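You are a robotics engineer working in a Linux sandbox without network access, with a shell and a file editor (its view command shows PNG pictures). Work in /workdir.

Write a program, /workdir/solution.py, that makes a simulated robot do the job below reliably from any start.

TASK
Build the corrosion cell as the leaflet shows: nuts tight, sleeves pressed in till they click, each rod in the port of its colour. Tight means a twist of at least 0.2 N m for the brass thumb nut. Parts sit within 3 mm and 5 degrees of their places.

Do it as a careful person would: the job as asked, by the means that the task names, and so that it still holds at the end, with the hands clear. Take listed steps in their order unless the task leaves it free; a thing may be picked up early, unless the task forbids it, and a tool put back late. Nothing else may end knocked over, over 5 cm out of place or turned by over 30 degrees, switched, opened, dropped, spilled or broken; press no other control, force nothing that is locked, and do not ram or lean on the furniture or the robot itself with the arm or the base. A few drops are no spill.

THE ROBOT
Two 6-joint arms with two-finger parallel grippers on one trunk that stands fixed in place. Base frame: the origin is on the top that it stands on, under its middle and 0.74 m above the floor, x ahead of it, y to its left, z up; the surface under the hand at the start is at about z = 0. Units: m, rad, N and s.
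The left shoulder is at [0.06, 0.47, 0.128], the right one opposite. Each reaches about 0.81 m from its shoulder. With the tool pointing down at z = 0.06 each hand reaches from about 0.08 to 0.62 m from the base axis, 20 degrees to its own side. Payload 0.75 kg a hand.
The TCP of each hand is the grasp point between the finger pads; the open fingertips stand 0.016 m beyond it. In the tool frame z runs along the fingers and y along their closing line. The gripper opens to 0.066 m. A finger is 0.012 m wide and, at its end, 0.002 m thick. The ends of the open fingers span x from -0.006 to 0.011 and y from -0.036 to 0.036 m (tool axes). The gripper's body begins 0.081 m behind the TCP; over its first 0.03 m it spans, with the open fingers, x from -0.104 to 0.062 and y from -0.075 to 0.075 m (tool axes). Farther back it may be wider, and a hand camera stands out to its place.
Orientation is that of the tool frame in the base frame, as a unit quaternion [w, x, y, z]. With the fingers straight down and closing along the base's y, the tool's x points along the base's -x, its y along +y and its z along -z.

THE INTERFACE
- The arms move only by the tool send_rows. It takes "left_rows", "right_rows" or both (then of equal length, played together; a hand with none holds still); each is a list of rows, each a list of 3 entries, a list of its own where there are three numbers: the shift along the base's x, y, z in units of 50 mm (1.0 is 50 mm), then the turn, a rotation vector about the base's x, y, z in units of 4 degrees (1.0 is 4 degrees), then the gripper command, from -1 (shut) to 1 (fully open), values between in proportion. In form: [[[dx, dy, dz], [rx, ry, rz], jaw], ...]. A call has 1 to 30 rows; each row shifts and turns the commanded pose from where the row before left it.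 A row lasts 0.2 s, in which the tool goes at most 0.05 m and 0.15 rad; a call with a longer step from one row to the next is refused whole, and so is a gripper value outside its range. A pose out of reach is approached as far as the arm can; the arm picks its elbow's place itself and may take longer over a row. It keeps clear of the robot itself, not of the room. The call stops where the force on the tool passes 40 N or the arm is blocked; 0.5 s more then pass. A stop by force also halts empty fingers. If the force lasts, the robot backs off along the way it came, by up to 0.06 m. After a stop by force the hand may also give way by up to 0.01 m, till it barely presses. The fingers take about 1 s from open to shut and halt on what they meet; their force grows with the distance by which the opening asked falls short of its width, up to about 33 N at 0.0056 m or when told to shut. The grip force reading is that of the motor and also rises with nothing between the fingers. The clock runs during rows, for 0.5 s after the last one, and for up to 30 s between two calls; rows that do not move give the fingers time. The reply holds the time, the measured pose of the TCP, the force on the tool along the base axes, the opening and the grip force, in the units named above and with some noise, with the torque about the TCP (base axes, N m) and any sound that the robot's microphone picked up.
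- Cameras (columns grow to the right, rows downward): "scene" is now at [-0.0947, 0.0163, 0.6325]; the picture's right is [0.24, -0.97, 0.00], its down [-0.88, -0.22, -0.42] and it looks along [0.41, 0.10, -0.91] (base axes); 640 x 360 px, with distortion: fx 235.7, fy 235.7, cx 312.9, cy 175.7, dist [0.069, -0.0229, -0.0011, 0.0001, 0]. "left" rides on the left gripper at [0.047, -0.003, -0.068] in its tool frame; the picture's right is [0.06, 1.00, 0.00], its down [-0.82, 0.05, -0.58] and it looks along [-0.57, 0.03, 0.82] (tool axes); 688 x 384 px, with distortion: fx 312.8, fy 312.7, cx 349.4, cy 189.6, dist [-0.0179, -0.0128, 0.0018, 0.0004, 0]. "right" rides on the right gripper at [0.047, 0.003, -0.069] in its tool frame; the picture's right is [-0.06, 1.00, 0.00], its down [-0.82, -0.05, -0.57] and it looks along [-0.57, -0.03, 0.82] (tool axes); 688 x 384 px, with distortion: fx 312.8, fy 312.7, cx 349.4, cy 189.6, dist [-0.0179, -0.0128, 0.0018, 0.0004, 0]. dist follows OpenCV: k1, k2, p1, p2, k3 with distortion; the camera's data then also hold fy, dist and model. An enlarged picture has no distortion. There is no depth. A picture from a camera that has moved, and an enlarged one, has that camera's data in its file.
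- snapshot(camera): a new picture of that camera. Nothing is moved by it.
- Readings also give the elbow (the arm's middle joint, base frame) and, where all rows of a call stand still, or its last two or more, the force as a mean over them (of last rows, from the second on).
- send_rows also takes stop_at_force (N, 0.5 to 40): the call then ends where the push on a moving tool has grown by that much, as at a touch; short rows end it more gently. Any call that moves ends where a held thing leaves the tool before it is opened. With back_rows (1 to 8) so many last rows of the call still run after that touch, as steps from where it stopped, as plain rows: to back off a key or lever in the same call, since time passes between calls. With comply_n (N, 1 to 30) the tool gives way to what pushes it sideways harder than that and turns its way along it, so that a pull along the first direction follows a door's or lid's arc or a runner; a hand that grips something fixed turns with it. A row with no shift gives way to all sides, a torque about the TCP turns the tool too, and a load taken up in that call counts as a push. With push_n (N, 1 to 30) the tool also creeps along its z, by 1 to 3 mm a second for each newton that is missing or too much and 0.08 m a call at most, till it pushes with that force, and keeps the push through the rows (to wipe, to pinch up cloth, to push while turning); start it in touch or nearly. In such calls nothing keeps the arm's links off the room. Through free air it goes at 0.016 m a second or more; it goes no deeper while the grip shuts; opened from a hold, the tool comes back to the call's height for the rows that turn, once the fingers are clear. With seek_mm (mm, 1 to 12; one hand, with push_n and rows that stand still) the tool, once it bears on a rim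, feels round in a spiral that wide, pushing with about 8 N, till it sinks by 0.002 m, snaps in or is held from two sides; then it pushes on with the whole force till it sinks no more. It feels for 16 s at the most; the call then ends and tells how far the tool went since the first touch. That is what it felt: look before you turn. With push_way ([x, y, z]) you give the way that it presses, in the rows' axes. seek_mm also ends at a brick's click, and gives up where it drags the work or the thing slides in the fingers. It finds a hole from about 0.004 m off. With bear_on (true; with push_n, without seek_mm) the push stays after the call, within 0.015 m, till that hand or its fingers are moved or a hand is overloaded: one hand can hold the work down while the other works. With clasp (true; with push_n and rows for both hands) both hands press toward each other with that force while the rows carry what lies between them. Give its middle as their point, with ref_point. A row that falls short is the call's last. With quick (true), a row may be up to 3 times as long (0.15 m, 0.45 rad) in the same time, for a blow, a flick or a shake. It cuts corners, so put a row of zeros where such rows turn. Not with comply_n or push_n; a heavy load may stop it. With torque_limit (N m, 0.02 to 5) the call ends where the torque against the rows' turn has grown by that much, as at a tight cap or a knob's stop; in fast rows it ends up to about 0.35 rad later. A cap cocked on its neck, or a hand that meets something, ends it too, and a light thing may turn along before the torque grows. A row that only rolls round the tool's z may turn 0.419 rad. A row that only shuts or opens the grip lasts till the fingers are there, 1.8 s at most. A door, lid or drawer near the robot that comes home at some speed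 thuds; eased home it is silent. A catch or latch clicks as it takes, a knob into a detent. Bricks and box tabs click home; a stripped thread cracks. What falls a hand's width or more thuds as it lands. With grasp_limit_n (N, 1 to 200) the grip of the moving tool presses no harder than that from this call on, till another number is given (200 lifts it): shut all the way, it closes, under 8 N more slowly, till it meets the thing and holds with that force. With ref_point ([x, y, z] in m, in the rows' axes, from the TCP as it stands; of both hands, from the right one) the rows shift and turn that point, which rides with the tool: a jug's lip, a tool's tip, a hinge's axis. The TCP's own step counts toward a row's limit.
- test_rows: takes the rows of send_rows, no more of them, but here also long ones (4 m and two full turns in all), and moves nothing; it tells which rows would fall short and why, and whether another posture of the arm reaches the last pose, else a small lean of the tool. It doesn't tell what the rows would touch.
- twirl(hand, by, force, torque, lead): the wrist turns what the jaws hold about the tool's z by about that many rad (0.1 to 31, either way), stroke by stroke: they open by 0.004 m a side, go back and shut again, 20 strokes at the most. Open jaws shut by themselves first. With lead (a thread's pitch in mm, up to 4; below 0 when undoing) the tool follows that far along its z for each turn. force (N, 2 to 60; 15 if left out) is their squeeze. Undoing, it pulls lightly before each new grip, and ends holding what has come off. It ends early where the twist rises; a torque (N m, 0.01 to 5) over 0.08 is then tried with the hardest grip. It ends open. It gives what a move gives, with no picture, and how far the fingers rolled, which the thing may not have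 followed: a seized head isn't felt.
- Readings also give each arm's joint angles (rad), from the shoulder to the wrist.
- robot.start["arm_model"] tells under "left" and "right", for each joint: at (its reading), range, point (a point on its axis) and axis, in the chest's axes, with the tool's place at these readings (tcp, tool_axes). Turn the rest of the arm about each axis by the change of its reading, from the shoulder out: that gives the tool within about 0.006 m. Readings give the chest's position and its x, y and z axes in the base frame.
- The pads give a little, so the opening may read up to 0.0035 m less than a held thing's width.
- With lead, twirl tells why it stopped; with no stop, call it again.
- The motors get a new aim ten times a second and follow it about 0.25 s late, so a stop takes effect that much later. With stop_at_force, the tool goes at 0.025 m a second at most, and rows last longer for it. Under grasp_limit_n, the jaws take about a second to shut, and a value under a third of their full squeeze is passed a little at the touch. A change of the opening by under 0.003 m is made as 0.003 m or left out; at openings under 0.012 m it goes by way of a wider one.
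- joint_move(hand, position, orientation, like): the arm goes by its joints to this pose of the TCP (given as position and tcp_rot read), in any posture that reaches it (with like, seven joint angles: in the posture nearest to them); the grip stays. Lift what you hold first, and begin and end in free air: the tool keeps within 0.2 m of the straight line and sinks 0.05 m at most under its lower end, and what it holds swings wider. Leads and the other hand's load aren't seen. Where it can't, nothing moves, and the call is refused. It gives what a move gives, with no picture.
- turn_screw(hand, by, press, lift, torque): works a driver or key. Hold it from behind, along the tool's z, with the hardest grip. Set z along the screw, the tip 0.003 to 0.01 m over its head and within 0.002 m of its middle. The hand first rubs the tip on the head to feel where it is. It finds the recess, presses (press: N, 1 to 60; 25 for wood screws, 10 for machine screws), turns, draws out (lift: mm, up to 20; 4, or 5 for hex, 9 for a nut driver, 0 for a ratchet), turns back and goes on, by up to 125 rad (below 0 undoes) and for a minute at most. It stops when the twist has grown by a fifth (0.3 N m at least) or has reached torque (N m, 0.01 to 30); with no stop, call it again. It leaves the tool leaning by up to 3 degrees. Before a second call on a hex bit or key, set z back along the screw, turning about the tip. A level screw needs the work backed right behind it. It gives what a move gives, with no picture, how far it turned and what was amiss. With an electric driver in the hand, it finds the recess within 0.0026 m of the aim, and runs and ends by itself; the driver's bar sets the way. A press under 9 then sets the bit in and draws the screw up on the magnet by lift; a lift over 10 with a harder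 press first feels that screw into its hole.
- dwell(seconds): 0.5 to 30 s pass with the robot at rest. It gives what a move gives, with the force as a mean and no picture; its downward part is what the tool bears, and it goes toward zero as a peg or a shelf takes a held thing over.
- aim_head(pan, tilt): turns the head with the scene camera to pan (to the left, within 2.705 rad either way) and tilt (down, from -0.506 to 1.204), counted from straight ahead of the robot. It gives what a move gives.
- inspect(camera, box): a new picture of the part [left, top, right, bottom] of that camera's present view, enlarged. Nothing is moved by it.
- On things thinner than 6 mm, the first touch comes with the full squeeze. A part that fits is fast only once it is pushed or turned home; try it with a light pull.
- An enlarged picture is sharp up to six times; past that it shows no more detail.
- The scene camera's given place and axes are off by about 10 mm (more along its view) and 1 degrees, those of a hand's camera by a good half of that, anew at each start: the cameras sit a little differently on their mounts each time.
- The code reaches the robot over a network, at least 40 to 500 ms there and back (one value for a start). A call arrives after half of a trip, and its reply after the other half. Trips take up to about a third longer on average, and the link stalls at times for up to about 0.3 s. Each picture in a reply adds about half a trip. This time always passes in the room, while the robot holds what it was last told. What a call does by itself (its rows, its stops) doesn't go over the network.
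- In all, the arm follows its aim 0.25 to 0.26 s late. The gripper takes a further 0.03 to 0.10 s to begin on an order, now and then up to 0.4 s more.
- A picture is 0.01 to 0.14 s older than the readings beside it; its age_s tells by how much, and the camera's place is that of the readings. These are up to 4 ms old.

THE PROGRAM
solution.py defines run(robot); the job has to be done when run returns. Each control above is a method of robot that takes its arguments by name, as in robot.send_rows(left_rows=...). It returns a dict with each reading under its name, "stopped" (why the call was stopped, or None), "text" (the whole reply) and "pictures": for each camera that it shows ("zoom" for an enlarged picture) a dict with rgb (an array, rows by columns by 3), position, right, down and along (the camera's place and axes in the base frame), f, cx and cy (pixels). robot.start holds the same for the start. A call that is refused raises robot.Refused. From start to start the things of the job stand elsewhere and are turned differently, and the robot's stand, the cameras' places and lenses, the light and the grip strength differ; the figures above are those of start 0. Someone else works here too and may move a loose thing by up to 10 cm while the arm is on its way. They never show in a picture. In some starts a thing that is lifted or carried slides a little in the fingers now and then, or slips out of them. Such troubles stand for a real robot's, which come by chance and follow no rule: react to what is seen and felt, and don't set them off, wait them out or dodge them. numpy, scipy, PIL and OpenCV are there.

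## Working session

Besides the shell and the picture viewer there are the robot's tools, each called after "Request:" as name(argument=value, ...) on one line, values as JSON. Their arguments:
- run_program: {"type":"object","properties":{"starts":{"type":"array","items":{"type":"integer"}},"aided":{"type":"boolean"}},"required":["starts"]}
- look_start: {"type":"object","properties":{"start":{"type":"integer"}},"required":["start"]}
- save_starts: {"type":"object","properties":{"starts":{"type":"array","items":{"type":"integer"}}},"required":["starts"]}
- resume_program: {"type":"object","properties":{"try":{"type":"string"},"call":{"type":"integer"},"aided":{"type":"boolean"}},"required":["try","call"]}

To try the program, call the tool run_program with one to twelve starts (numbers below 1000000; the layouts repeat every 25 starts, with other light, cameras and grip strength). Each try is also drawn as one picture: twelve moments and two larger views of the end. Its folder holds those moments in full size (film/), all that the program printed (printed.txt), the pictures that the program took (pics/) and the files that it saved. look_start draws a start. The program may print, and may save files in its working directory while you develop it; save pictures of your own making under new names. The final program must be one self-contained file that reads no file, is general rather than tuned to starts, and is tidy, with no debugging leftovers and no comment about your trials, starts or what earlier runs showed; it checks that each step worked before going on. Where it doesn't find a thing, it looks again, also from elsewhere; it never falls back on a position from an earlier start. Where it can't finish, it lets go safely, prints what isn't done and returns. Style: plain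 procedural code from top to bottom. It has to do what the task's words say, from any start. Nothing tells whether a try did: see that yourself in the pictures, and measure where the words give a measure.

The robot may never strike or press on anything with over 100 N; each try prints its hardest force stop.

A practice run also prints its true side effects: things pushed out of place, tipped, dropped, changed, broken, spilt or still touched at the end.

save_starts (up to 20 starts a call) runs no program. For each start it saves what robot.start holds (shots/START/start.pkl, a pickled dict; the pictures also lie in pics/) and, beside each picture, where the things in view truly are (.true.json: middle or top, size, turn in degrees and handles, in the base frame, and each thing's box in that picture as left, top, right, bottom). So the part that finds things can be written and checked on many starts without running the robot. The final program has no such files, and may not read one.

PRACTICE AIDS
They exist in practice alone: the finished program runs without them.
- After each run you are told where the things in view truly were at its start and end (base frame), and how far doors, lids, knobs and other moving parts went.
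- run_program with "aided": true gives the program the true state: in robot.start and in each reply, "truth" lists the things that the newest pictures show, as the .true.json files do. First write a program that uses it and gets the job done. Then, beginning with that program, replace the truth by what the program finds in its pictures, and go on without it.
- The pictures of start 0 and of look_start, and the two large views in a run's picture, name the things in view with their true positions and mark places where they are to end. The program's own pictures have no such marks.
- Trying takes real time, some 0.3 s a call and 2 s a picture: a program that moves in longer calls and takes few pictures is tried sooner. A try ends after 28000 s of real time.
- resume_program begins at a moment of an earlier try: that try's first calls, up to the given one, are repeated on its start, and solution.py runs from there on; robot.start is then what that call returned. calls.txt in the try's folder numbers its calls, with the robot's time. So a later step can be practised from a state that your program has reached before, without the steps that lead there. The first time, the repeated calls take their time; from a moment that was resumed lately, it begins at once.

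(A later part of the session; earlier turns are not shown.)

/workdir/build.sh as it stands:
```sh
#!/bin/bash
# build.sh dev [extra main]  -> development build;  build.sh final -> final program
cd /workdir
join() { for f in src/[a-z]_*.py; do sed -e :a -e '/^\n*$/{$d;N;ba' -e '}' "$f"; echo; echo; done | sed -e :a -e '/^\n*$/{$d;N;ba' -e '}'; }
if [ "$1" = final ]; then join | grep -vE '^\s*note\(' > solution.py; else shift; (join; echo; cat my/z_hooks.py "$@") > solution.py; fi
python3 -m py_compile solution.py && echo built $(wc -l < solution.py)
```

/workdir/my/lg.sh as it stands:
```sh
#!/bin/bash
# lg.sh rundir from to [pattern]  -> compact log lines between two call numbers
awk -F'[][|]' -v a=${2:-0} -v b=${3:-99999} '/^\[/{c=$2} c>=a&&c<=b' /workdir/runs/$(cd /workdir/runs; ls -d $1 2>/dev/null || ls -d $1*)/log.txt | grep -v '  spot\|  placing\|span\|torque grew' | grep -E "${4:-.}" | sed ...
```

```bash
cd /workdir && cat src/z_main.py; python3 my/drag.py 065 | cut -c1-200
```

```text
# ---------------------------------------------------------------- the job

def persist(job, step, *arguments, tries=5):
    """Carries out a step; after trouble it frees the hands and begins the step again."""
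    for attempt in range(tries):
        try:
            for arm in job["arms"] if attempt else ():
                back_off(arm)
            note('STEP',step.__name__,[a for a in arguments if isinstance(a,str)],checkpoint(job))
            return step(job, *arguments)
        except (Trouble, job["robot"].Refused) as trouble:
            note('TROUBLE',trouble,trouble_picture(job))
            print("Trouble:", trouble)
    raise Trouble("a step failed %d times" % tries)


def install_all(job, name, places):
    """Puts the parts of a name on their seats, given in mm in the stand's frame."""
    seats = [pose(np.array(place) * MM) for place in places]
    for done in range(len(seats)):
        persist(job, install_next, name, seats[done:], tries=10)


def press_sleeves(job):
    """Presses on the sleeves, on those in doubt first, till there has been a click for every one."""
    sleeves, arm = [thing for thing in job["things"] if thing["kind"] == "sleeve"], job["arms"][0]
    for also_fast in (False, False, True):
        for sleeve in sleeves:
            if clicks(arm) < len(sleeves) and (also_fast or not sleeve["fast"]):
                persist(job, press_home, sleeve, tries=3)
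    for sleeve in sleeves:
        sleeve["fast"] = sleeve["fast"] or clicks(arm) >= len(sleeves)


def build_cell(job):
    """The leaflet's steps, in their order."""
    things = job["things"]
    install_all(job, "jar", [(0, 0, JAR_SEAT)])
    install_all(job, "gasket", [(*the(things, "jar")["seat"][:2, 3] / MM, GASKET_SEAT)])
    install_all(job, "lid", [(0, 0, LID_SEAT)])

    install_all(job, "nut", [(x, y, NUT_SEAT) for x, y in STUDS])
    for step in (run_down, snug_down, tighten):
        for nut in [thing for thing in things if thing["kind"] == "nut"]:
            persist(job, step, nut, tries=10)

    install_all(job, "sleeve", [(x, y, LID_SEAT + z - SPIGOT) for _, (x, y, z) in PORTS[::-1]])
    press_sleeves(job)

    for colour in dict(PORTS):
        install_all(job, colour + " rod", [(x, y, ROD_SEAT) for c, (x, y, _) in PORTS if c == colour])
    press_sleeves(job)


def new_job(robot):
    things, sounds = new_things(), []
    right, left = (new_arm(robot, side, things, sounds) for side in ("right", "left"))
    right["other"], left["other"] = left, right
    return {"robot": robot, "things": things, "arms": [right, left], "eye": np.eye(4),
            "tint": tint_of(robot.start["pictures"]["scene"])}


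def clear_the_view(job):
    """Lifts the hands well over the bench, of which nothing is known yet, and turns the head toward it."""
    for arm in job["arms"]:
        if hand_at(arm)[2, 3] < 0.3:
            play_freely(arm, [arm["aim"] - SHOULDER_JOINT * a for a in (0.1, 0.2, 0.3)])
        park(arm)
    job["robot"].aim_head(pan=0.0, tilt=1.0)


def clear_the_hands(job):
    """Puts back what a hand still holds, and lifts the hands away."""
    for arm in job["arms"]:
        back_off(arm)
        park(arm)


def free_the_hands(job):
    """The last resort for a hand that cannot put its load back."""
    for arm in job["arms"]:
        if arm["load"] is not None:
            set_down_here(arm)
        park(arm)


def run(robot):
    job = new_job(robot)
    try:
        persist(job, clear_the_view)
        persist(job, calibrate_all)
        build_cell(job)
    except Trouble as trouble:
        print("Stopped:", trouble)
    for step, tries in ((clear_the_hands, 3), (free_the_hands, 1)):
        try:
            persist(job, step, tries=tries)
            break
        except Trouble as trouble:
            print("Stopped:", trouble)
    else:
        print("The hands are not clear.")
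    parts = [thing for thing in job["things"] if thing["kind"] in HANDLING]
    undone = [part["name"] + (" not in place" if part["seat"] is None else " not fast")
              for part in parts if part["seat"] is None or not part["fast"]]
    print("Not done: " + ", ".join(undone) if undone else "The cell is built.")
065_start259    0.3  0.3  0.2  0.4  0.3  0.6  total  0.4 mm -0.1 deg  max regrip 2.1 turn 2.0 low -1.9
065_start260    1.1  0.5  1.0  0.2  0.5  0.4  total  2.1 mm -0.2 deg  max regrip 2.9 turn 2.3 low -1.6
065_start261    0.7  0.6  0.6  0.9  1.2  0.9  total  1.2 mm -1.7 deg  max regrip 1.6 turn 2.4 low -2.4
065_start262    0.6  0.8  0.9  0.1  0.8  0.6  total  1.9 mm -1.0 deg  max regrip 2.1 turn 2.5 low -1.7
065_start263    0.4  0.8  1.4  0.6  1.1  1.5  total  3.4 mm -2.6 deg  max regrip 2.9 turn 6.0 low -2.6
065_start265    0.4  4.9  0.6  0.0  1.3  0.7  total  5.4 mm -4.2 deg  max regrip 2.2 turn 5.0 low -2.1
065_start266    0.3  0.5  0.6  0.2  0.7  0.5  total  0.4 mm -0.6 deg  max regrip 2.0 turn 2.5 low -2.8
065_start267    0.5  1.0  1.0  0.1  0.9  1.4  total  0.4 mm  0.7 deg  max regrip 1.9 turn 2.1 low -1.6
065_start268    0.6  1.2  0.9  0.6  1.1  1.1  total  2.5 mm  0.3 deg  max regrip 1.9 turn 2.5 low -3.0
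065_start269    1.1  0.2  0.4  0.5  0.9  1.4  total  1.1 mm -0.4 deg  max regrip 2.2 turn 3.8 low -2.4
065_start275    0.5  2.9  0.6  0.2  0.3  0.5  total  3.0 mm -0.1 deg  max regrip 2.3 turn 3.7 low -2.5
065_start276    0.4  0.4  1.0  0.2  1.3  0.7  total  0.8 mm -0.9 deg  max regrip 1.3 turn 1.3 low -1.2
regrip 353 [1.  1.4 1.8 2.1 2.4] [-2.7 -1.8  0.4  1.7  2.8]
turn 387 [1.  1.5 2.1 2.5 3.7] [-2.4 -1.6  0.6  2.2  3. ]
```

```bash
cd /workdir && for s in 265 275 263; do echo "== $s"; grep -n 'TROUBLE' runs/065_start$s/log.txt | cut -c1-100; done; n=$(grep -m1 'TROUBLE' runs/065_start265/log.txt | sed -E 's/^\[([0-9]+).*/\1/'); W=150 my/lg.sh 065_start265 $((n-22)) $((n+30)) 'STEP|TROUBLE|turned|regrip|aside|UPRIGHT|off by|low '
```

```text
== 265
311:[311|584|936] TROUBLE the hand has drifted off a nut's axis File "solution.py", line 2402, in ch
322:[325|612|961] TROUBLE the hand has drifted off a nut's axis File "solution.py", line 2402, in ch
== 275
258:[304|563|877] TROUBLE the hand has drifted off a nut's axis File "solution.py", line 2402, in ch
269:[319|597|908] TROUBLE the hand has drifted off a nut's axis File "solution.py", line 2402, in ch
285:[338|629|944] TROUBLE the hand has drifted off a nut's axis File "solution.py", line 2402, in ch
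== 263
363:[443|980|1370] TROUBLE the hand has drifted off a nut's axis File "solution.py", line 2402, in c
291 STEP run_down [] 
291 UPRIGHT nut right 51.114664445080706 0 0.8949480163114509
299 aside 0.8
302 regrip [ 1.04 -0.69 -2.27] 0.0262 13.3
302 aside 1.3
303 turned 5.19 of 5.20 {} lag 13.7 torque 0.02 [2. 0.9 0. ] [ 1.02 -1.05 -2.15]
303 aside 1.5
304 low -2.2
306 off by 5.1 [ 3.07 -3.32 -7.67 0. 6.14 6.04]
307 off by -3.1 [ 3.07 6.79 -7.67 -3.07 10.74 1.44]
308 off by 4.2 [ 0. -10.41 3.07 -1.53 -7.67 0. ]
310 regrip [-0.55 -1.36 -0.51] 0.0266 12.2
310 aside 1.5
311 turned 5.19 of 5.20 {} lag 7.5 torque 0.07 [1.7 0.7 1.2] [ 1.01 -4.62 -0.18]
311 aside 4.8
311 TROUBLE the hand has drifted off a nut's axis File "solution.py", line 2402, in check_centred
313 STEP run_down [] 
313 UPRIGHT nut right 51.07780371986788 0 0.9908656553153911
321 aside 1.7
324 regrip [-0.76 -0.24 1.07] 0.0262 12.0
324 aside 0.8
325 turned 5.19 of 5.20 {} lag 12.2 torque 0.04 [ 2.1 -0.2 0.8] [ 0.66 -4.95 0.73]
325 aside 5.0
325 TROUBLE the hand has drifted off a nut's axis File "solution.py", line 2402, in check_centred
327 STEP run_down [] 
327 UPRIGHT nut right 50.87563219132636 0 1.0105900222902369
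332 aside 1.2
335 regrip [ 0.52 0.22 -0.17] 0.0262 12.3
335 aside 0.6
336 turned 5.19 of 5.20 {} lag 10.6 torque 0.01 [-3.8 -5.4 -1.7] [ 1.15 -1.09 -1.22]
336 aside 1.6
338 off by 1.3 [ 0.64 -0.41 -0.25 -1.49 2.34 7.57]
340 regrip [ 1.54 -0.62 0.86] 0.0262 11.4
340 aside 1.7
341 turned 5.19 of 5.20 {} lag 12.2 torque 0.03 [7.6 8.8 2.3] [ 0.68 -0.7 0.37]
341 aside 1.0
```

```bash
cd /workdir && cat src/d_motion.py | sed -n 60,304p
```

```text
def reach_of(arm, T):
    return length((T[:3, 3] - SHOULDER[arm["side"]])[:2])


def joints_for(arm, T, slack=0.0):
    """The joint readings that put the hand at T; None if the arm cannot take them, even with some slack (in m)."""
    q = backward(arm["side"], inverse(arm["base"]) @ T)
    if q is None or (q < JOINT_LOW - 5 * slack).any() or (q > JOINT_HIGH + 5 * slack).any():
        return None
    q = q - arm["offsets"]
    return None if reach_of(arm, T) < 0.27 and room_at_base(arm["side"], q) < -2 * MM - slack else q


def need_joints(arm, T):
    q = joints_for(arm, T, SLACK)
    if q is None:
        raise Trouble("a pose is out of the %s arm's reach" % arm["side"])
    return q


def strain(q):
    """How awkward a posture is: nearly stretched, twisted or close to a joint's end."""
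    return (6 * max(0, 0.8 - q[2]) ** 2 + 25 * max(0, 0.56 - q[2]) + 0.3 * q[3] ** 2 + 0.02 * q[5] ** 2
            + 8 * max(0, abs(q[5]) - 2.8) + 8 * max(0, q[4] - 2.05) + 3 * max(0, 0.6 - q[4])
            + 6 * max(0, q[2] - 2.65) + 4 * max(0, -1.3 - q[1]))


def leverage(q):
    """The lever, in m, with which the arm's weight bears on its shoulder."""
    return (rot_y(q[1]) @ UPPER_ARM)[0] + 0.62 * FOREARM * math.sin(q[1] + q[2])


def friction(q):
    """How far each joint trails its command, in rad."""
    return np.array([2.5, 3.3 + 35 * abs(leverage(q)), 8, 3.3, 4.5, 2]) * 0.001


def command_for(arm, q):
    """The pose to command so that the sagging joints come to rest at q."""
    return forward(arm["side"], q - arm["bias"] - np.array([0, 68 * leverage(q) - 2, 6, 0, 2.5, 0]) * 0.001)


def lose_command(arm):
    """After a stop the arm holds about the pose that it stood in, but its command is not known exactly."""
    arm["aim"], arm["command"], arm["sure"] = arm["q"].copy(), command_for(arm, arm["q"]), False


def regain_command(arm):
    """Sets the commanded pose outright, in free air."""
    side, arm["bias"] = arm["side"], np.zeros(6)
    T = command_for(arm, arm["aim"])
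    x, y, z, w = Rotation.from_matrix(T[:3, :3]).as_quat().tolist()
    try:
        reply = arm["robot"].joint_move(hand=side, position=T[:3, 3].tolist(), orientation=[w, x, y, z],
                                        like=list(arm["reply"][side + "_joint angles"]))
        arm["sure"] = not take_reply(arm, reply)["stopped"]
    except arm["robot"].Refused:
        pass
    arm["command"] = T


def rows_between(poses, opening):
    """Rows that lead through these poses."""
    rows, jaw = [], float(np.clip(2 * opening / FULL_OPENING - 1, -1, 1))
    for A, B in zip(poses, poses[1:]):
        shift, turn = B[:3, 3] - A[:3, 3], rot_log(B[:3, :3] @ A[:3, :3].T)
        rolls = length(shift) < 1e-9 and length(np.cross(turn, A[:3, 2])) < 1e-9
        n = max(1, math.ceil(max(length(shift) / 0.048, length(turn) / (0.41 if rolls else 0.145))))
        rows += [[np.round(shift / n / 0.05, 7).tolist(), np.round(turn / n / (4 * DEG), 7).tolist(), jaw]] * n
    return rows


def play(arm, path, **options):
    """Runs the joints through a path, a row for each step. Returns why it stopped, or None."""
    commands = [arm["command"]] + [command_for(arm, q) for q in path]
    rows, arm["parked"] = rows_between(commands, arm["opening"]), False
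    for i in range(0, len(rows), 30):
        reply = take_reply(arm, arm["robot"].send_rows(**{arm["side"] + "_rows": rows[i:i + 30]}, **options))
        if reply["stopped"] or "push_n" in options or "out of reach" in reply["text"]:
            lose_command(arm)
            return reply["stopped"]
    arm["aim"], arm["command"] = np.array(path[-1]), commands[-1]
    return None


def play_freely(arm, path):
    stopped = play(arm, path)
    if stopped:
        raise Trouble("the %s arm was stopped on its way: %s" % (arm["side"], stopped))


def set_opening(arm, opening, **options):
    arm["opening"] = opening
    return play(arm, [arm["aim"]], **options)


def shut(arm, force=200):
    set_opening(arm, 0.0, grasp_limit_n=force)


def roll(arm, to, step=0.4, **options):
    """Turns the last joint alone."""
    start = arm["aim"][5]
    angles = np.linspace(start, to, 1 + math.ceil(abs(to - start) / step + 1e-6))
    return play(arm, [np.r_[arm["aim"][:5], a] for a in angles], **options)


def learn_sag(arm, gain):
    """Takes over a share of the gap between the joints' readings and what the command should give."""
    gap = gain * (arm["q"] - arm["aim"])
    arm["aim"], arm["bias"] = arm["aim"] + gap, arm["bias"] + gap


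def against_friction(start, path):
    """The path with each joint led by its friction while it moves, and centred again at the end."""
    steps = np.diff(np.vstack([start] + list(path)), axis=0)
    lead = friction(path[-1]) * np.tanh(steps * len(path) / 0.002)
    return list(np.array(path) + lead) + [path[-1] + lead[-1], path[-1]]


def poses_toward(arm, T, step):
    """Poses on the straight way from where the hand is aimed to T."""
    A = hand_at(arm, arm["aim"])
    shift, turn = T[:3, 3] - A[:3, 3], rot_log(T[:3, :3] @ A[:3, :3].T)
    n = max(1, math.ceil(max(length(shift) / step, length(turn) / (step * 5))))
    return [pose(A[:3, 3] + shift * t, rot_exp(turn * t) @ A[:3, :3]) for t in np.arange(1, n + 1) / n]


def straight_path(arm, T, step):
    return [need_joints(arm, P) for P in poses_toward(arm, T, step)]


def glide(arm, T, step=0.012):
    """Moves the hand straight to T."""
    play_freely(arm, against_friction(arm["aim"], straight_path(arm, T, step)))


def can_glide(arm, T, step):
    on_the_way = [joints_for(arm, P, SLACK) for P in poses_toward(arm, T, step)]
    return all(q is not None for q in on_the_way + [joints_for(arm, T)])


def lift(arm, height):
    """Raises the hand from where it stands: straight while the arm reaches, and the rest at the shoulder."""
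    T = hand_at(arm)
    straight = next(h for h in np.linspace(height, 0, 9) if h == 0 or can_glide(arm, raised(T, h), 0.01))
    if straight > 0:
        glide(arm, raised(T, straight), 0.01)
    if straight < height:
        play_freely(arm, [arm["aim"] - SHOULDER_JOINT * (height - straight) * t for t in (0.7, 1.4, 2.1)])


def settle(arm, T, level=1.0 * MM, height=1.5 * MM, tries=4):
    """Corrects the hand till it reads as being at T."""
    for attempt in range(tries):
        error = hand_at(arm)[:3, 3] - T[:3, 3]
        if length(error[:2]) < level and abs(error[2]) < height:
            return
        learn_sag(arm, 0.9 if attempt == 0 else 0.6)
        glide(arm, T)


def balls_of(arm):
    balls = hand_points(arm, max(arm["opening"], arm["width"]))
    return balls if arm["load"] is None else np.vstack([balls, load_points(arm["load"]["kind"], arm["grip"])])


def ways_up(arm, q, gap):
    """Ever longer chains of postures that rise from q: straight where that is clear, else aslant or at the shoulder."""
    chains = [[q]]
    for height in (0.04, 0.04, 0.05, 0.06, 0.07):
        last = chains[-1][-1]
        sideways = [(0, 0)] + [polar(0.4 * height, a) for a in np.arange(6) * math.pi / 3]
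        ups = [joints_for(arm, shifted(hand_at(arm, last), (x, y, height))) for x, y in sideways]
        ups = [up for up in ups if up is not None and up[2] > 0.55 and abs(up - last).max() < 0.8]
        ups.append(last + (0, -0.12, 0, 0, min(0.1, max(0, 2.12 - last[4])), 0))
        rooms = [min(0.025, gap(up), 0.006 + gap((last + up) / 2), 0.009 + gap((3 * last + up) / 4)) for up in ups]
        chains.append(chains[-1] + [next(up for up, room in zip(ups, rooms) if room > max(rooms) - 0.003)])
    return chains


def route(arm, goal):
    """Joint waypoints to the goal that keep clear of everything, by way of raised poses where needed."""
    side, start, balls = arm["side"], arm["aim"], balls_of(arm)
    tubes, boxes = obstacles(arm["things"], [arm["load"]])
    around = np.vstack([tubes, (0, 0, -1, SMALL_PARTS, 9, -1)]), boxes
    gap = lambda q: clearance(side, q, hand_at(arm, q), balls, around)
    ends = [(hand_at(arm, q)[:3, 3], min(gap(q), 0.015) - 0.002) for q in (start, goal)]

    @functools.cache
    def is_clear(a, b, margin):
        a, b = np.array(a), np.array(b)
        n = 2 + int(length((b - a) * (0.6, 0.6, 0.45, 0.2, 0.22, 0.11)) / 0.012)
        for t in sorted(np.arange(1, n + 1) / n, key=lambda t: (t * 7.3) % 1):
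            q = a + (b - a) * t
            p = hand_at(arm, q)[:3, 3]
            if gap(q) < min([margin] + [g + 0.15 * max(0, length(p - e) - 0.02) for e, g in ends]):
                return False
        return True

    ups, downs = ways_up(arm, start, gap), ways_up(arm, goal, gap)
    for across, rising in ((0.022, 0.022), (0.022, 0.008), (0.022, 0.0), (0.01, 0.0), (0.003, -0.003)):
        for i, j in sorted(np.ndindex(6, 6), key=lambda ij: (sum(ij), abs(ij[0] - ij[1]))):
            way = ups[i] + downs[j][::-1]
            legs = [(tuple(a), tuple(b)) for a, b in zip(way, way[1:])]
            if is_clear(*legs.pop(i), across) and all(is_clear(*leg, rising) for leg in legs):
                note('route',across,rising,(i,j,[round(gap(q)*1e3) for q in way])) if rising<0.02 else 0
                return way
    raise Trouble("the %s arm finds no clear way" % side)


def travel_joints(arm, goal):
    """Goes to a posture by a clear route, easing in and out."""
    way = np.array(route(arm, goal))
    marks = [0.0]
    for a, b in zip(way, way[1:]):
        A, B = forward(arm["side"], a), forward(arm["side"], b)
        marks.append(marks[-1] + max(1e-6, length(B[:3, 3] - A[:3, 3]) / 0.04, abs(b - a).max() / 0.14))
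    n = math.ceil(marks[-1] * (1.0 if arm["load"] is None else 1.3)) + 3
    pace = np.minimum(1.0, np.minimum(np.arange(1, n + 1), np.arange(n, 0, -1)) / 3)
    at = np.cumsum(pace) / pace.sum() * marks[-1]
    path = np.stack([np.interp(at, marks, way[:, j]) for j in range(6)], 1)
    shake = [goal + (friction(goal) + 0.0015) * a for a in DITHER[2:]]
    if arm["sure"]:
        play_freely(arm, list(path[:-1]) + shake)
    else:
        play_freely(arm, path)
        regain_command(arm)
        play_freely(arm, shake)
    learn_sag(arm, 0.8)


def travel(arm, T):
    park(arm["other"])
    travel_joints(arm, need_joints(arm, T))


def park(arm):
    """Lifts the arm out of the other's way and of the scene camera's view."""
    if not arm["parked"]:
        travel_joints(arm, np.array([0.55 if arm["side"] == "left" else -0.55, -0.35, 1.5, 0.0, 1.75, 0.0]))
        arm["parked"] = True
```

View /workdir/runs/065_start265/film.png

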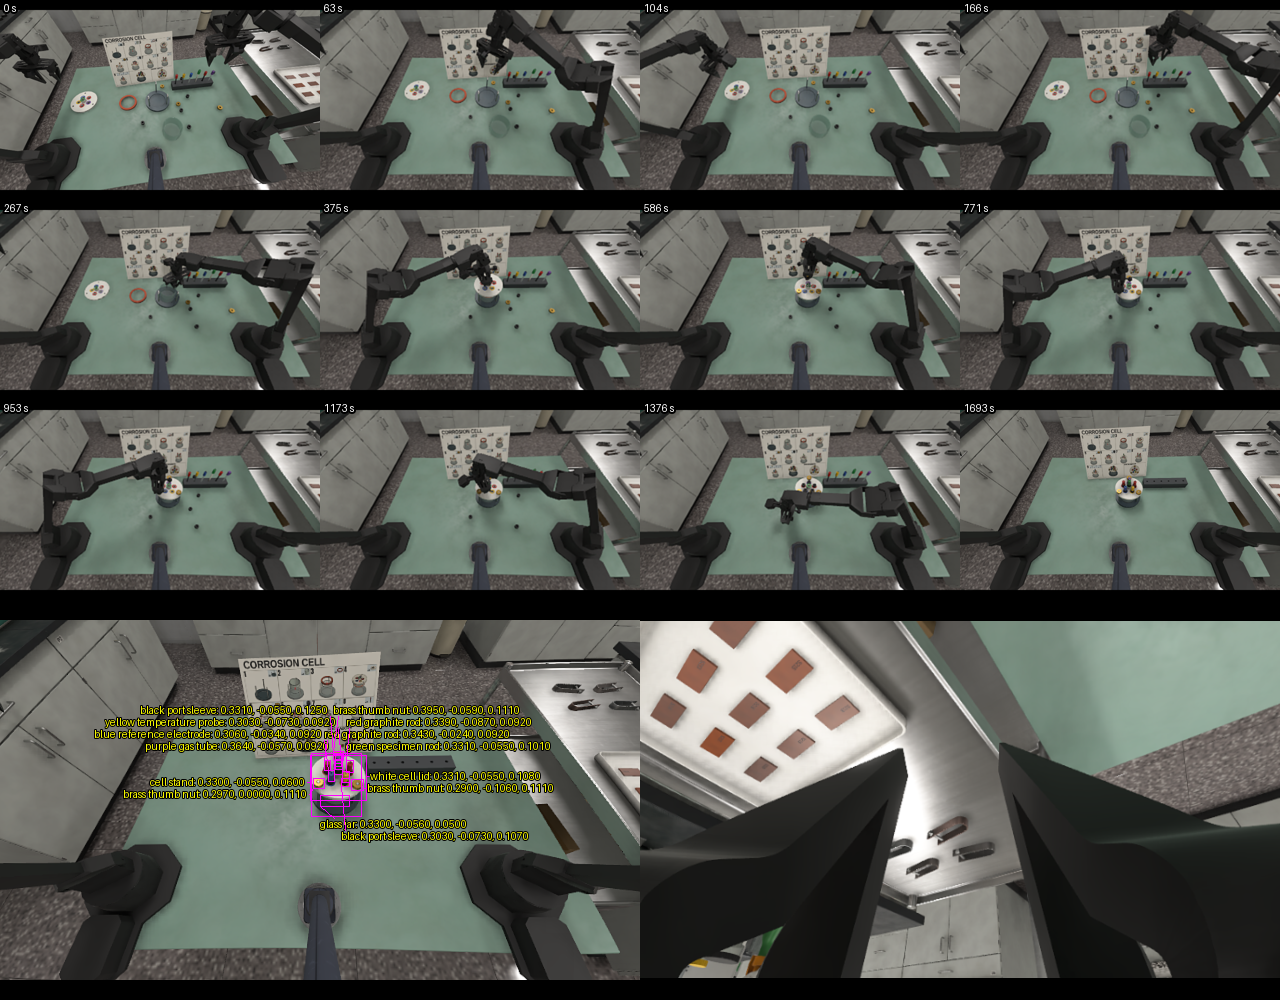

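```bash
cd /workdir && cp -r src my/backup/src_065 && ./build.sh final && awk 'length>120' solution.py | wc -l && python3 -m pyflakes solution.py 2>&1 | head; python3 - <<'E'
import ast,re
s=open('/workdir/solution.py').read(); t=ast.parse(s)
names=[]
for n in t.body:
    if isinstance(n,ast.FunctionDef): names.append(n.name)
    elif isinstance(n,ast.Assign):
        for tg in n.targets:
            names+= [x.id for x in ast.walk(tg) if isinstance(x,ast.Name)]
print('unused',[n for n in names if len(re.findall(r'\b'+n+r'\b',s))<2])
print('dups',{n for n in names if names.count(n)>1})
for f in ast.walk(t):
    if isinstance(f,ast.FunctionDef):
        st={x.id for x in ast.walk(f) if isinstance(x,ast.Name) and isinstance(x.ctx,ast.Store)}|{a.arg for a in f.args.args}
        ld={x.id for x in ast.walk(f) if isinstance(x,ast.Name) and isinstance(x.ctx,ast.Load)}
        u=st-ld-{'_'}
        if u: print(f.name,u)
print([l for l in s.split('\n') if re.search(r'\bopen\(|pickle|truth|dbg|note\(|import ',l)])
E
sed -n 1,40p solution.py; cat src/g_handle.py | grep -vE '^\s*note\('
```

```text
built 2538
0
python3.13: No module named pyflakes
unused ['run']
dups set()
['import functools', 'import math', 'import re', 'import cv2', 'import numpy as np', 'from scipy.optimize import linear_sum_assignment', 'from scipy.spatial.transform import Rotation']
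"""Builds the corrosion cell: jar, gasket, lid, thumb nuts, port sleeves and rods.

The scene camera finds the parts roughly. Each hand camera is calibrated against
its own fingers and a large part, and then measures every part and every seat by
fitting a model of its edges. Poses are 4 x 4 matrices in the base frame.
"""
import functools
import math
import re

import cv2
import numpy as np
from scipy.optimize import linear_sum_assignment
from scipy.spatial.transform import Rotation

MM = 0.001
DEG = math.pi / 180
UP = np.array([0.0, 0.0, 1.0])
HEADINGS = np.arange(36) * 10 * DEG


# ---------------------------------------------------------------- poses

def rot_y(a):
    c, s = math.cos(a), math.sin(a)
    return np.array([[c, 0, s], [0, 1, 0], [-s, 0, c]])


def rot_z(a):
    c, s = math.cos(a), math.sin(a)
    return np.array([[c, -s, 0], [s, c, 0], [0, 0, 1]])


def rot_exp(w):
    return cv2.Rodrigues(np.array(w, float))[0]


def rot_log(R):
    return Rotation.from_matrix(R).as_rotvec()

# ---------------------------------------------------------------- measuring a part

def shows_colour(view, rod, T):
    """Whether the cap of a rod at T has the colour that it should have."""
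    z = HANDLING[rod["kind"]]["height"]
    pixels = project(view, apply(T, lattice(-0.003, 0.003, -0.003, 0.003, z - 0.014, z + 0.002, 0.003)))
    hue, saturation, _ = cv2.cvtColor(sample(view["rgb"], pixels[None]), cv2.COLOR_RGB2HSV)[0].T
    right = (abs((hue - COLOURS[rod["colour"]][0] + 180) % 360 - 180) < 24) & (saturation > 0.18)
    return right.sum() >= 0.3 * in_sight(view, pixels).sum()


def measure(arm, part, radius):
    """Finds a part within a radius of where it is thought to be. Returns its pose, or None."""
    kind, guess = part["kind"], part["pose"]
    view = look(arm, extent(kind, guess, radius))
    if arm["load"] is not None:
        arm["load"]["pose"] = hand_at(arm) @ arm["grip"]
    leans = fallen(guess) or askew(kind, guess)
    lean = 0.05 if leans else 0.02 if "rod" in kind else 0.01 if kind == "lid" else UPRIGHT
    slot = [([(0, 0, 0, RACK_DEPTH, 0.02)], guess)] if "rod" in kind and not fallen(guess) else []
    others = screens(arm["things"], part) + slot
    doubt = [0.003, 0.003, 0.0015, lean, lean, 0.05 if kind in KEYED else 0]
    T, share, _ = search_model(view, MODELS[kind], guess, radius, doubt, others)[0]
    if share < 0.75 and kind in KEYED:
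        turned = [guess @ upright(0, 0, 0, turn * DEG) for turn in (-12, -6, 6, 12)]
        T, share, _ = search_model(view, MODELS[kind], guess, radius, doubt, others, turned, 8)[0]
    is_there = share_above_grain(view, MODELS[kind], T, others) > 0.3 if kind == "jar" else share > 0.42
    if not is_there or "rod" in kind and not shows_colour(view, part, T):
        return None
    return T if "rod" in kind or leans else upright(*T[:3, 3], yaw_of(T))


def is_taken(things, part, T):
    """Whether another small part is known to be where this one would be at T."""
    return any(length(head_of(t["kind"], t["pose"]) - head_of(part["kind"], T)) < 0.012 for t in things
               if t is not part and t["kind"] in SMALL and t["pose"] is not None)


def see_lie(arm, part, place):
    """Looks how a small part stands or lies near a place. Returns the evidence for it and its pose, or 0 and None."""
    kind, things, span = part["kind"], arm["things"], 0.07 if "rod" in part["kind"] else 0.025
    view = look(arm, place + lattice(-span, span, -span, span, 0, 0.025, 1))
    others = screens([thing for thing in things if thing is not part], {"pose": pose(place)})
    weight, T, share = fit_any_way(view, kind, place, ways_to_rest(things, part, place), others)
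    if "rod" in kind:
        weight *= 2 if shows_colour(view, part, T) else 0
    if is_taken(things, part, T) or share < 0.45 or weight < LEAST_EVIDENCE:
        return 0.0, None
    return weight, T if tilt_of(T) > LEAST_LEAN else upright(*head_of(kind, T)[:2], T[2, 3])


def check_lie(arm, part):
    """Makes sure that a small part has not fallen, or lies just as it seemed to."""
    seemed = part["pose"]
    _, T = see_lie(arm, part, place_under(part["kind"], seemed))
    if T is not None and (fallen(T) or fallen(seemed)):
        part["pose"] = T
        if T[:3, 2] @ seemed[:3, 2] < math.cos(15 * DEG):
            raise Trouble("the %s does not lie as it seemed to" % part["name"])


def locate(arm, part, radius):
    """Measures a part anew; one that is not there counts as lost."""
    set_pose(arm["things"], part, measure(arm, part, radius))
    if part["pose"] is None:
        raise Trouble("the %s is not where it was" % part["name"])


def see_load(arm):
    """Measures how the held part sits in the fingers. Returns how far it has slid since it was last seen."""
    kind, hold = arm["load"]["kind"], arm["hold"]
    view = look(arm, extent(kind, hand_at(arm) @ arm["grip"], 0.008))
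    hand, model = hand_at(arm), MODELS[kind]
    pinch = hand @ pose((0, 0, 0.008))
    part = inverse(pinch) @ hand @ arm["grip"]

    def edges_of(T, view):
        points, tangents, _ = outline(model, T @ part, view)
        return apply(part, points), tangents @ part[:3, :3].T

    def fit(slide, swing, lean, droop=0.0):
        doubt = [0.002, 0.001, 0.002, 0.4 * lean + 0.2 * abs(droop), lean, 0.03 if model["radius"] > 0.02 else 0]
        guess = pinch @ pose((0, 0, slide), rot_exp((-droop * np.sign(hold["aside"]), swing, 0)))
        T, share, _ = fit_edges([view], edges_of, guess, doubt, 0.003, model["faint"])
        return share - 0.3 * abs(swing) - 3 * max(0, slide - 0.003), T

    fits = [fit(*start) for start in [(0, 0, 0.006), (0.003, 0, 0.006), (0, 0, 0.05), (0.003, 0, 0.05),
                                      (0, 0.04, 0.05), (0, -0.04, 0.05)]]
    if max(share for share, _ in fits) < 0.55:
        fits += [fit(0.001, 0.12 * k, 0.08) for k in (-3, -2, -1, 1, 2, 3)]
        fits += [fit(slide, 0, 0.03, droop) for slide in np.arange(0.006, overlap(hold), 0.0035)[:5]
                 for droop in ((0, 0.08, 0.16, 0.24) if hold["aside"] else (0,))]
    share, T = max(fits, key=lambda entry: entry[0])
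    if share < (0.3 if kind in SURE else 0.4):
        return 0.0
    arm["grip"] = inverse(hand) @ T @ part
    return length(difference(pinch, T)[:3])


# ---------------------------------------------------------------- choosing grips

HOVER = 0.045       # how far from a part the hand stops to look at it
LOOSE = 0.007       # how far the fingers open to let go
PAD_MIDDLE = 0.002  # along the tool's x


def grasp_pose(T, hold, heading, pitch):
    """The pose of a hand that has this hold on a part at T."""
    R, axis = tool_axes(heading, pitch), T[:3, 2]
    if askew(hold["kind"], T):
        R = T[:3, :3] @ rot_z(-yaw_of(T)) @ R
    elif fallen(T):
        R = rot_exp(np.cross(axis, R[:, 1]) * (axis @ R[:, 1]) * (-1 if hold["lengthwise"] else 1)) @ R
    pinch = apply(T, (0, 0, hold["height"])) + hold["aside"] * R[:, 1]
    hand = pose(pinch - R @ (PAD_MIDDLE, 0, TIP[2] - hold["depth"]), R)
    tips = apply(hand, FINGER_EDGES[1])[:, 2].min()
    floor = max(0.0, lowest(hold["kind"], T)) + 2 * MM
    return raised(hand, max(0.0, floor - tips)) if hold["kind"] in SMALL else hand


def backed_off(T, distance):
    return shifted(T, -distance * T[:3, 2])


def pose_cost(arm, poses, opening, around, least=1.5 * MM):
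    """How awkward or tight it is to move the hand between these poses; infinite if it cannot be done."""
    postures = [joints_for(arm, T) for T in poses]
    if any(q is None for q in postures) or np.ptp(postures, axis=0).max() > 1.2:
        return math.inf
    balls = hand_points(arm, opening)
    gap = min(clearance(arm["side"], q, T, balls, around) for q, T in zip(postures, poses))
    if gap < least:
        return math.inf
    room = min(0.025, *(room_at_base(arm["side"], q) for q in postures))
    return max(map(strain, postures)) + 0.01 / min(gap - least + 0.0025, 0.03) + (0.025 - room) / (room + 0.005)


def pick_cost(arm, hold, T, around):
    return pose_cost(arm, [T, backed_off(T, HOVER), raised(T, hold["lift"])], hold["opening"], around)


def place_cost(arm, hold, T, around, least=-0.5 * MM):
    askew = abs(T[2, 1])
    if T[2, 2] > -0.35 or askew > 0.2:
        return math.inf
    return 5 * askew + pose_cost(arm, [T, raised(T, hold["rise"])], hold["width"] + LOOSE, around, least)


def repeat_cost(arm, part, heading, pitch):
    """What it costs to try a grip again that is like earlier ones on the same part."""
    alike = [p for side, h, p in part["tried"] if side == arm["side"] and abs(wrap(h - heading)) < 0.5]
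    return sum(0.8 if abs(p - pitch) < 7 * DEG else 0.55 for p in alike)


def plan_grasp(arms, part, start, seat):
    """The best arm, and hold, heading and pitch, to take a part at one pose such that it can then be put at another."""
    kind, turn = part["kind"], yaw_of(seat) - yaw_of(start)
    around, liked = obstacles(arms[0]["things"], [part]), 15 * DEG if "rod" in kind else 0.0
    best = (math.inf, None, None)
    for pitch in sorted(np.arange(-4, 10) * 5 * DEG, key=lambda pitch: abs(pitch - liked - 0.01)):
        extra = 3 * abs(pitch - liked) + 12 * max(0, pitch - 20 * DEG)
        for arm in arms if extra + 0.6 < best[0] else ():
            for hold in usual_holds(kind):
                places = [place_cost(arm, hold, grasp_pose(seat, hold, h + turn, pitch), around) for h in HEADINGS]
                for heading, place in zip(HEADINGS, places if kind in KEYED else [min(places)] * len(places)):
                    if extra + place < best[0]:
                        T = grasp_pose(start, hold, heading, pitch)
                        cost = extra + place + pick_cost(arm, hold, T, around) + repeat_cost(arm, part, heading, pitch)
                        best = (cost, arm, (hold, heading, pitch)) if cost < best[0] else best
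    return best


def aslant_cost(arm, hold, T, around, least=0.0):
    return hold["cost"] + pose_cost(arm, [T, backed_off(T, HOVER)], hold["opening"], around, least)


def plan_righting(arms, part, targets, holds):
    """The best arm, and hold, heading and pitch, to take a part however it lies, and the target to bring it to."""
    T, around = part["pose"], obstacles(arms[0]["things"], [part])
    along = abs(np.array([tool_axes(heading)[:, 1] for heading in HEADINGS]) @ T[:3, 2])
    hows = [(hold, heading, pitch) for hold in holds for pitch in np.arange(-11, 12) * 5 * DEG
            for heading in HEADINGS[along > 0.98 if hold["lengthwise"] else along < 0.09]]
    picks = [(aslant_cost(arm, how[0], grasp_pose(T, *how), around) + repeat_cost(arm, part, *how[1:]), arm, how)
             for arm in arms for how in hows]
    best, considered = (math.inf, None, None, None), set()
    for cost, arm, how in sorted(picks, key=lambda entry: entry[0]):
        grip = inverse(grasp_pose(T, *how)) @ T
        manner = (arm["side"], how[0]["height"], round(math.atan2(grip[0, 2], grip[2, 2]) / (5 * DEG)))
        for target in targets if cost + 0.3 < best[0] and manner not in considered else ():
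            total = cost + min(place_cost(arm, how[0], target @ upright(0, 0, 0, turn) @ inverse(grip), around)
                               for turn in HEADINGS)
            best = (total, arm, how, target) if total < best[0] else best
        considered.add(manner)
    return best


def turned_to_suit(arm, seat):
    """The seat, turned about its axis as suits the arm best unless the held part is keyed."""
    part, around = arm["load"], obstacles(arm["things"], [arm["load"]])
    turns = [upright(0, 0, 0, turn) for turn in np.arange(1 if part["kind"] in KEYED else 72) * 5 * DEG]
    for least in (-0.5 * MM, -4 * MM):
        costs = [place_cost(arm, arm["hold"], seat @ turn @ inverse(arm["grip"]), around, least) for turn in turns]
        if min(costs) < math.inf:
            return turns[int(np.argmin(costs))]
    raise Trouble("the %s cannot be put in its place as it is held" % part["name"])


# ---------------------------------------------------------------- taking hold

def close_in(arm, T):
    """Brings the hand from its hover onto a pose."""
    glide(arm, backed_off(T, 0.025))
    glide(arm, T, 0.008)
    settle(arm, T, 1.2 * MM, 1.2 * MM)
    if length((hand_at(arm) - T)[:3, 3]) > 0.004:
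        raise Trouble("the %s hand does not get to its place" % arm["side"])


def grips(arm):
    return -0.0045 < arm["width"] - arm["hold"]["width"] < 0.003 and arm["width"] > 0.0018


def level_out(arm):
    """Raises the low side of a held part that lies askew, lest it jam on a stud."""
    T, radius = arm["load"]["pose"], MODELS[arm["load"]["kind"]]["radius"]
    level = raised(upright(*T[:3, 3], yaw_of(T)), 0.7 * radius * math.sin(tilt_of(T)))
    glide(arm, level @ inverse(arm["grip"]), 0.004)


def pick(arm, part, how, aslant=False):
    """Takes a part and lifts it, straight up or back along the fingers."""
    hold = how[0]
    arm["hold"], arm["opening"] = hold, hold["opening"]
    part["tried"].append((arm["side"], *how[1:]))
    travel(arm, backed_off(grasp_pose(part["pose"], *how), HOVER))
    if part["kind"] in ("nut", "sleeve") or "rod" in part["kind"] and fallen(part["pose"]):
        check_lie(arm, part)
    locate(arm, part, 0.012)
    T = grasp_pose(part["pose"], *how)
    if aslant_cost(arm, hold, T, obstacles(arm["things"], [part]), -4 * MM) == math.inf:
        raise Trouble("there is less room round the %s than there seemed to be" % part["name"])
    close_in(arm, T)
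    if not fallen(part["pose"]):
        locate(arm, part, 0.003)
    shut(arm)
    if not grips(arm):
        raise Trouble("the %s was missed" % part["name"])
    arm["load"], arm["grip"], part["home"] = part, inverse(hand_at(arm)) @ part["pose"], part["pose"]
    if askew(part["kind"], part["pose"]):
        level_out(arm)
    if aslant:
        glide(arm, raised(backed_off(hand_at(arm), HOVER), 0.01), 0.01)
    else:
        lift(arm, hold["lift"])
    learn_sag(arm, 1.0)
    if not grips(arm):
        raise Trouble("the %s slipped out" % part["name"])
    if see_load(arm) > 0.6 * overlap(hold):
        raise Trouble("the %s has slid far in the fingers" % part["name"])


# ---------------------------------------------------------------- putting down

def foot_at(arm, q=None):
    """The place of the held part's foot, or of the empty hand."""
    return (hand_at(arm, q) @ (np.eye(4) if arm["load"] is None else arm["grip"]))[:3, 3]


def levers(arm, q):
    """How the held part's foot, or the empty hand, moves as each joint turns."""
    return np.array([foot_at(arm, q + 0.001 * joint) - foot_at(arm, q) for joint in np.eye(6)]) / 0.001


def dipped(arm, q, depth):
    """The posture q lowered at the shoulder alone, which moves things at its own height straight down."""
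    return q + SHOULDER_JOINT * depth / length((foot_at(arm, q) - SHOULDER[arm["side"]])[:2])


def dip(arm, depth, step=0.003):
    """Lowers the hand, or with a depth below zero raises it, at the shoulder alone."""
    start = arm["aim"].copy()
    start[1] = arm["q"][1]
    path = [dipped(arm, start, d) for d in np.linspace(0, depth, 1 + math.ceil(abs(depth) / step))]
    lead = np.sign(depth) * SHOULDER_JOINT * friction(start)
    play_freely(arm, [q + lead for q in path + path[-1:]] + path[-1:])


def rub_in(arm, mouth, depth):
    """Presses lightly at the shoulder while waist and wrist circle, so that a part on the rim of its seat drops in."""
    start = arm["aim"].copy()
    start[1] = arm["q"][1]
    end, band = dipped(arm, start, depth), friction(start)
    moves, miss = levers(arm, start)[[0, 4], :2], (foot_at(arm) - mouth[:3, 3])[:2]
    end[[0, 4]] -= np.linalg.lstsq(moves.T, miss * (1 - MM / max(length(miss), MM)), rcond=0.1)[0]
    radii = np.interp(np.arange(20), (0, 7, 13, 19), (1, 2.5, 2.5, 0)) * MM
    path = [end + (math.cos(a) * (band[0] + r / length(moves[0])), band[1], 0, 0,
                   math.sin(a) * (band[4] + r / max(length(moves[1]), 0.15)), 0)
            for a, r in zip(np.arange(20) * math.pi / 3, radii)]
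    play_freely(arm, path + [end + SHOULDER_JOINT * band, end])


def come_down(arm, goal):
    """Shakes the joints to the middle of their friction just above a posture, and lowers the shoulder onto it."""
    band, above = friction(goal) + 0.0015, dipped(arm, goal, -0.004)
    play_freely(arm, [above + band * (a, -abs(a) - 0.5, a, a, a, a) for a in DITHER[2:]]
                + [goal + SHOULDER_JOINT * band] * 2 + [goal])


def line_up(arm, mouth):
    """Brings the held part to rest a little above the mouth of its seat, such that the shoulder can lower it in."""
    for attempt in range(8):
        come_down(arm, dipped(arm, need_joints(arm, mouth @ inverse(arm["grip"])), -0.005 if attempt else -0.008))
        if attempt == 0:
            see_load(arm)
        else:
            look(arm)
        height = foot_at(arm)[2] - mouth[2, 3]
        miss = (foot_at(arm, dipped(arm, arm["q"], height)) - mouth[:3, 3])[:2]
        if length(miss) < (0.45 + 0.08 * attempt) * MM and height > 0.5 * MM:
            return
        learn_sag(arm, 0.8 if attempt == 0 else 0.4)


def enter(arm, mouth, depth):
    """Brings the held part this deep, and upright, into the mouth of its seat."""
    above = lambda: foot_at(arm)[2] - mouth[2, 3]
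    leans = lambda: tilt_of(inverse(mouth) @ hand_at(arm) @ arm["grip"]) > 6 * DEG
    for _ in range(3):
        if above() < 0.002:
            lift(arm, 0.008 - above())
        glide(arm, raised(mouth, 0.012) @ inverse(arm["grip"]))
        line_up(arm, mouth)
        dip(arm, above() + depth + 0.001)
        for push in (0.006, 0.009):
            if -0.6 * depth < above() < 2.5 * MM and not leans():
                rub_in(arm, mouth, push)
                see_load(arm)
        if above() < -0.55 * depth and not leans():
            return
    raise Trouble("the %s does not enter its seat" % arm["load"]["name"])


def lower(arm, seat, entry, rest):
    """Lowers the held part into a seat that it enters at one height and comes to rest in at another.

    A nut or a sleeve fits its seat closely and so shows how far the arm is off, which is allowed for from then on.
    """
    height = lambda: foot_at(arm)[2] - seat[2, 3]
    seat = shifted(seat, arm["drift"])
    enter(arm, raised(seat, entry), min(entry - rest, 0.01))
    if arm["load"]["kind"] in ("nut", "sleeve") and seat[2, 3] > 0.05:
        arm["drift"] = np.clip(arm["drift"] + 0.5 * (foot_at(arm) - seat[:3, 3]) * (1, 1, 0), -1.3 * MM, 1.3 * MM)
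    for attempt in range(2):
        if attempt:
            glide(arm, raised(seat, height()) @ inverse(arm["grip"]))
            rub_in(arm, seat, 0.007)
        for beyond in (0.002, 0.006, 0.011):
            if height() > rest + 1.2 * MM:
                glide(arm, raised(seat, rest - beyond) @ inverse(arm["grip"]), 0.005)
        if height() > rest + 3.5 * MM:
            see_load(arm)
        if height() < rest + 3.5 * MM:
            return
    raise Trouble("the %s sticks above its seat" % arm["load"]["name"])


def let_go(arm):
    """Eases the push without pulling at the part, opens the fingers and rises."""
    part = arm["load"]
    part["pose"] = hand_at(arm) @ arm["grip"]
    play_freely(arm, [dipped(arm, arm["q"], 0.002)] * 2)
    set_opening(arm, arm["hold"]["width"] + LOOSE)
    arm["load"] = None
    lift(arm, 0.05)


def set_down(arm, place):
    """Puts the held part on the bench, or stands a rod in its slot of the rack."""
    part = arm["load"]
    place = place if fallen(place) else upright(*place[:3, 3], yaw_of(place))
    travel(arm, raised(place, arm["hold"]["lift"]) @ inverse(arm["grip"]))
    if "rod" in part["kind"] and not fallen(place):
        lower(arm, place, RACK_DEPTH, 0.0)
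    else:
        see_load(arm)
        T = raised(place, 0.008) @ inverse(arm["grip"])
        glide(arm, T)
        settle(arm, T, 2 * MM, 3 * MM)
        dip(arm, foot_at(arm)[2] - place[2, 3] + 0.004)
    let_go(arm)
    part["pose"] = place


def set_down_here(arm):
    """Lowers the held part onto whatever is under it, and lets go."""
    T = hand_at(arm, arm["aim"])
    play(arm, straight_path(arm, raised(T, -foot_at(arm)[2] - 0.003), 0.005), stop_at_force=6)
    let_go(arm)


def back_off(arm):
    """Frees a hand after trouble: it puts back what it still holds, and rises."""
    part = arm["load"]
    if part is not None and not grips(arm):
        part["pose"] = arm["load"] = None
    if arm["load"] is not None:
        lift(arm, arm["hold"]["rise"] if foot_at(arm)[2] < 0.13 else 0.02)
        see_load(arm)
        set_down(arm, part["home"])
    elif not arm["parked"]:
        set_opening(arm, min(FULL_OPENING, max(arm["opening"], arm["width"] + LOOSE)))
        lift(arm, 0.05)
```

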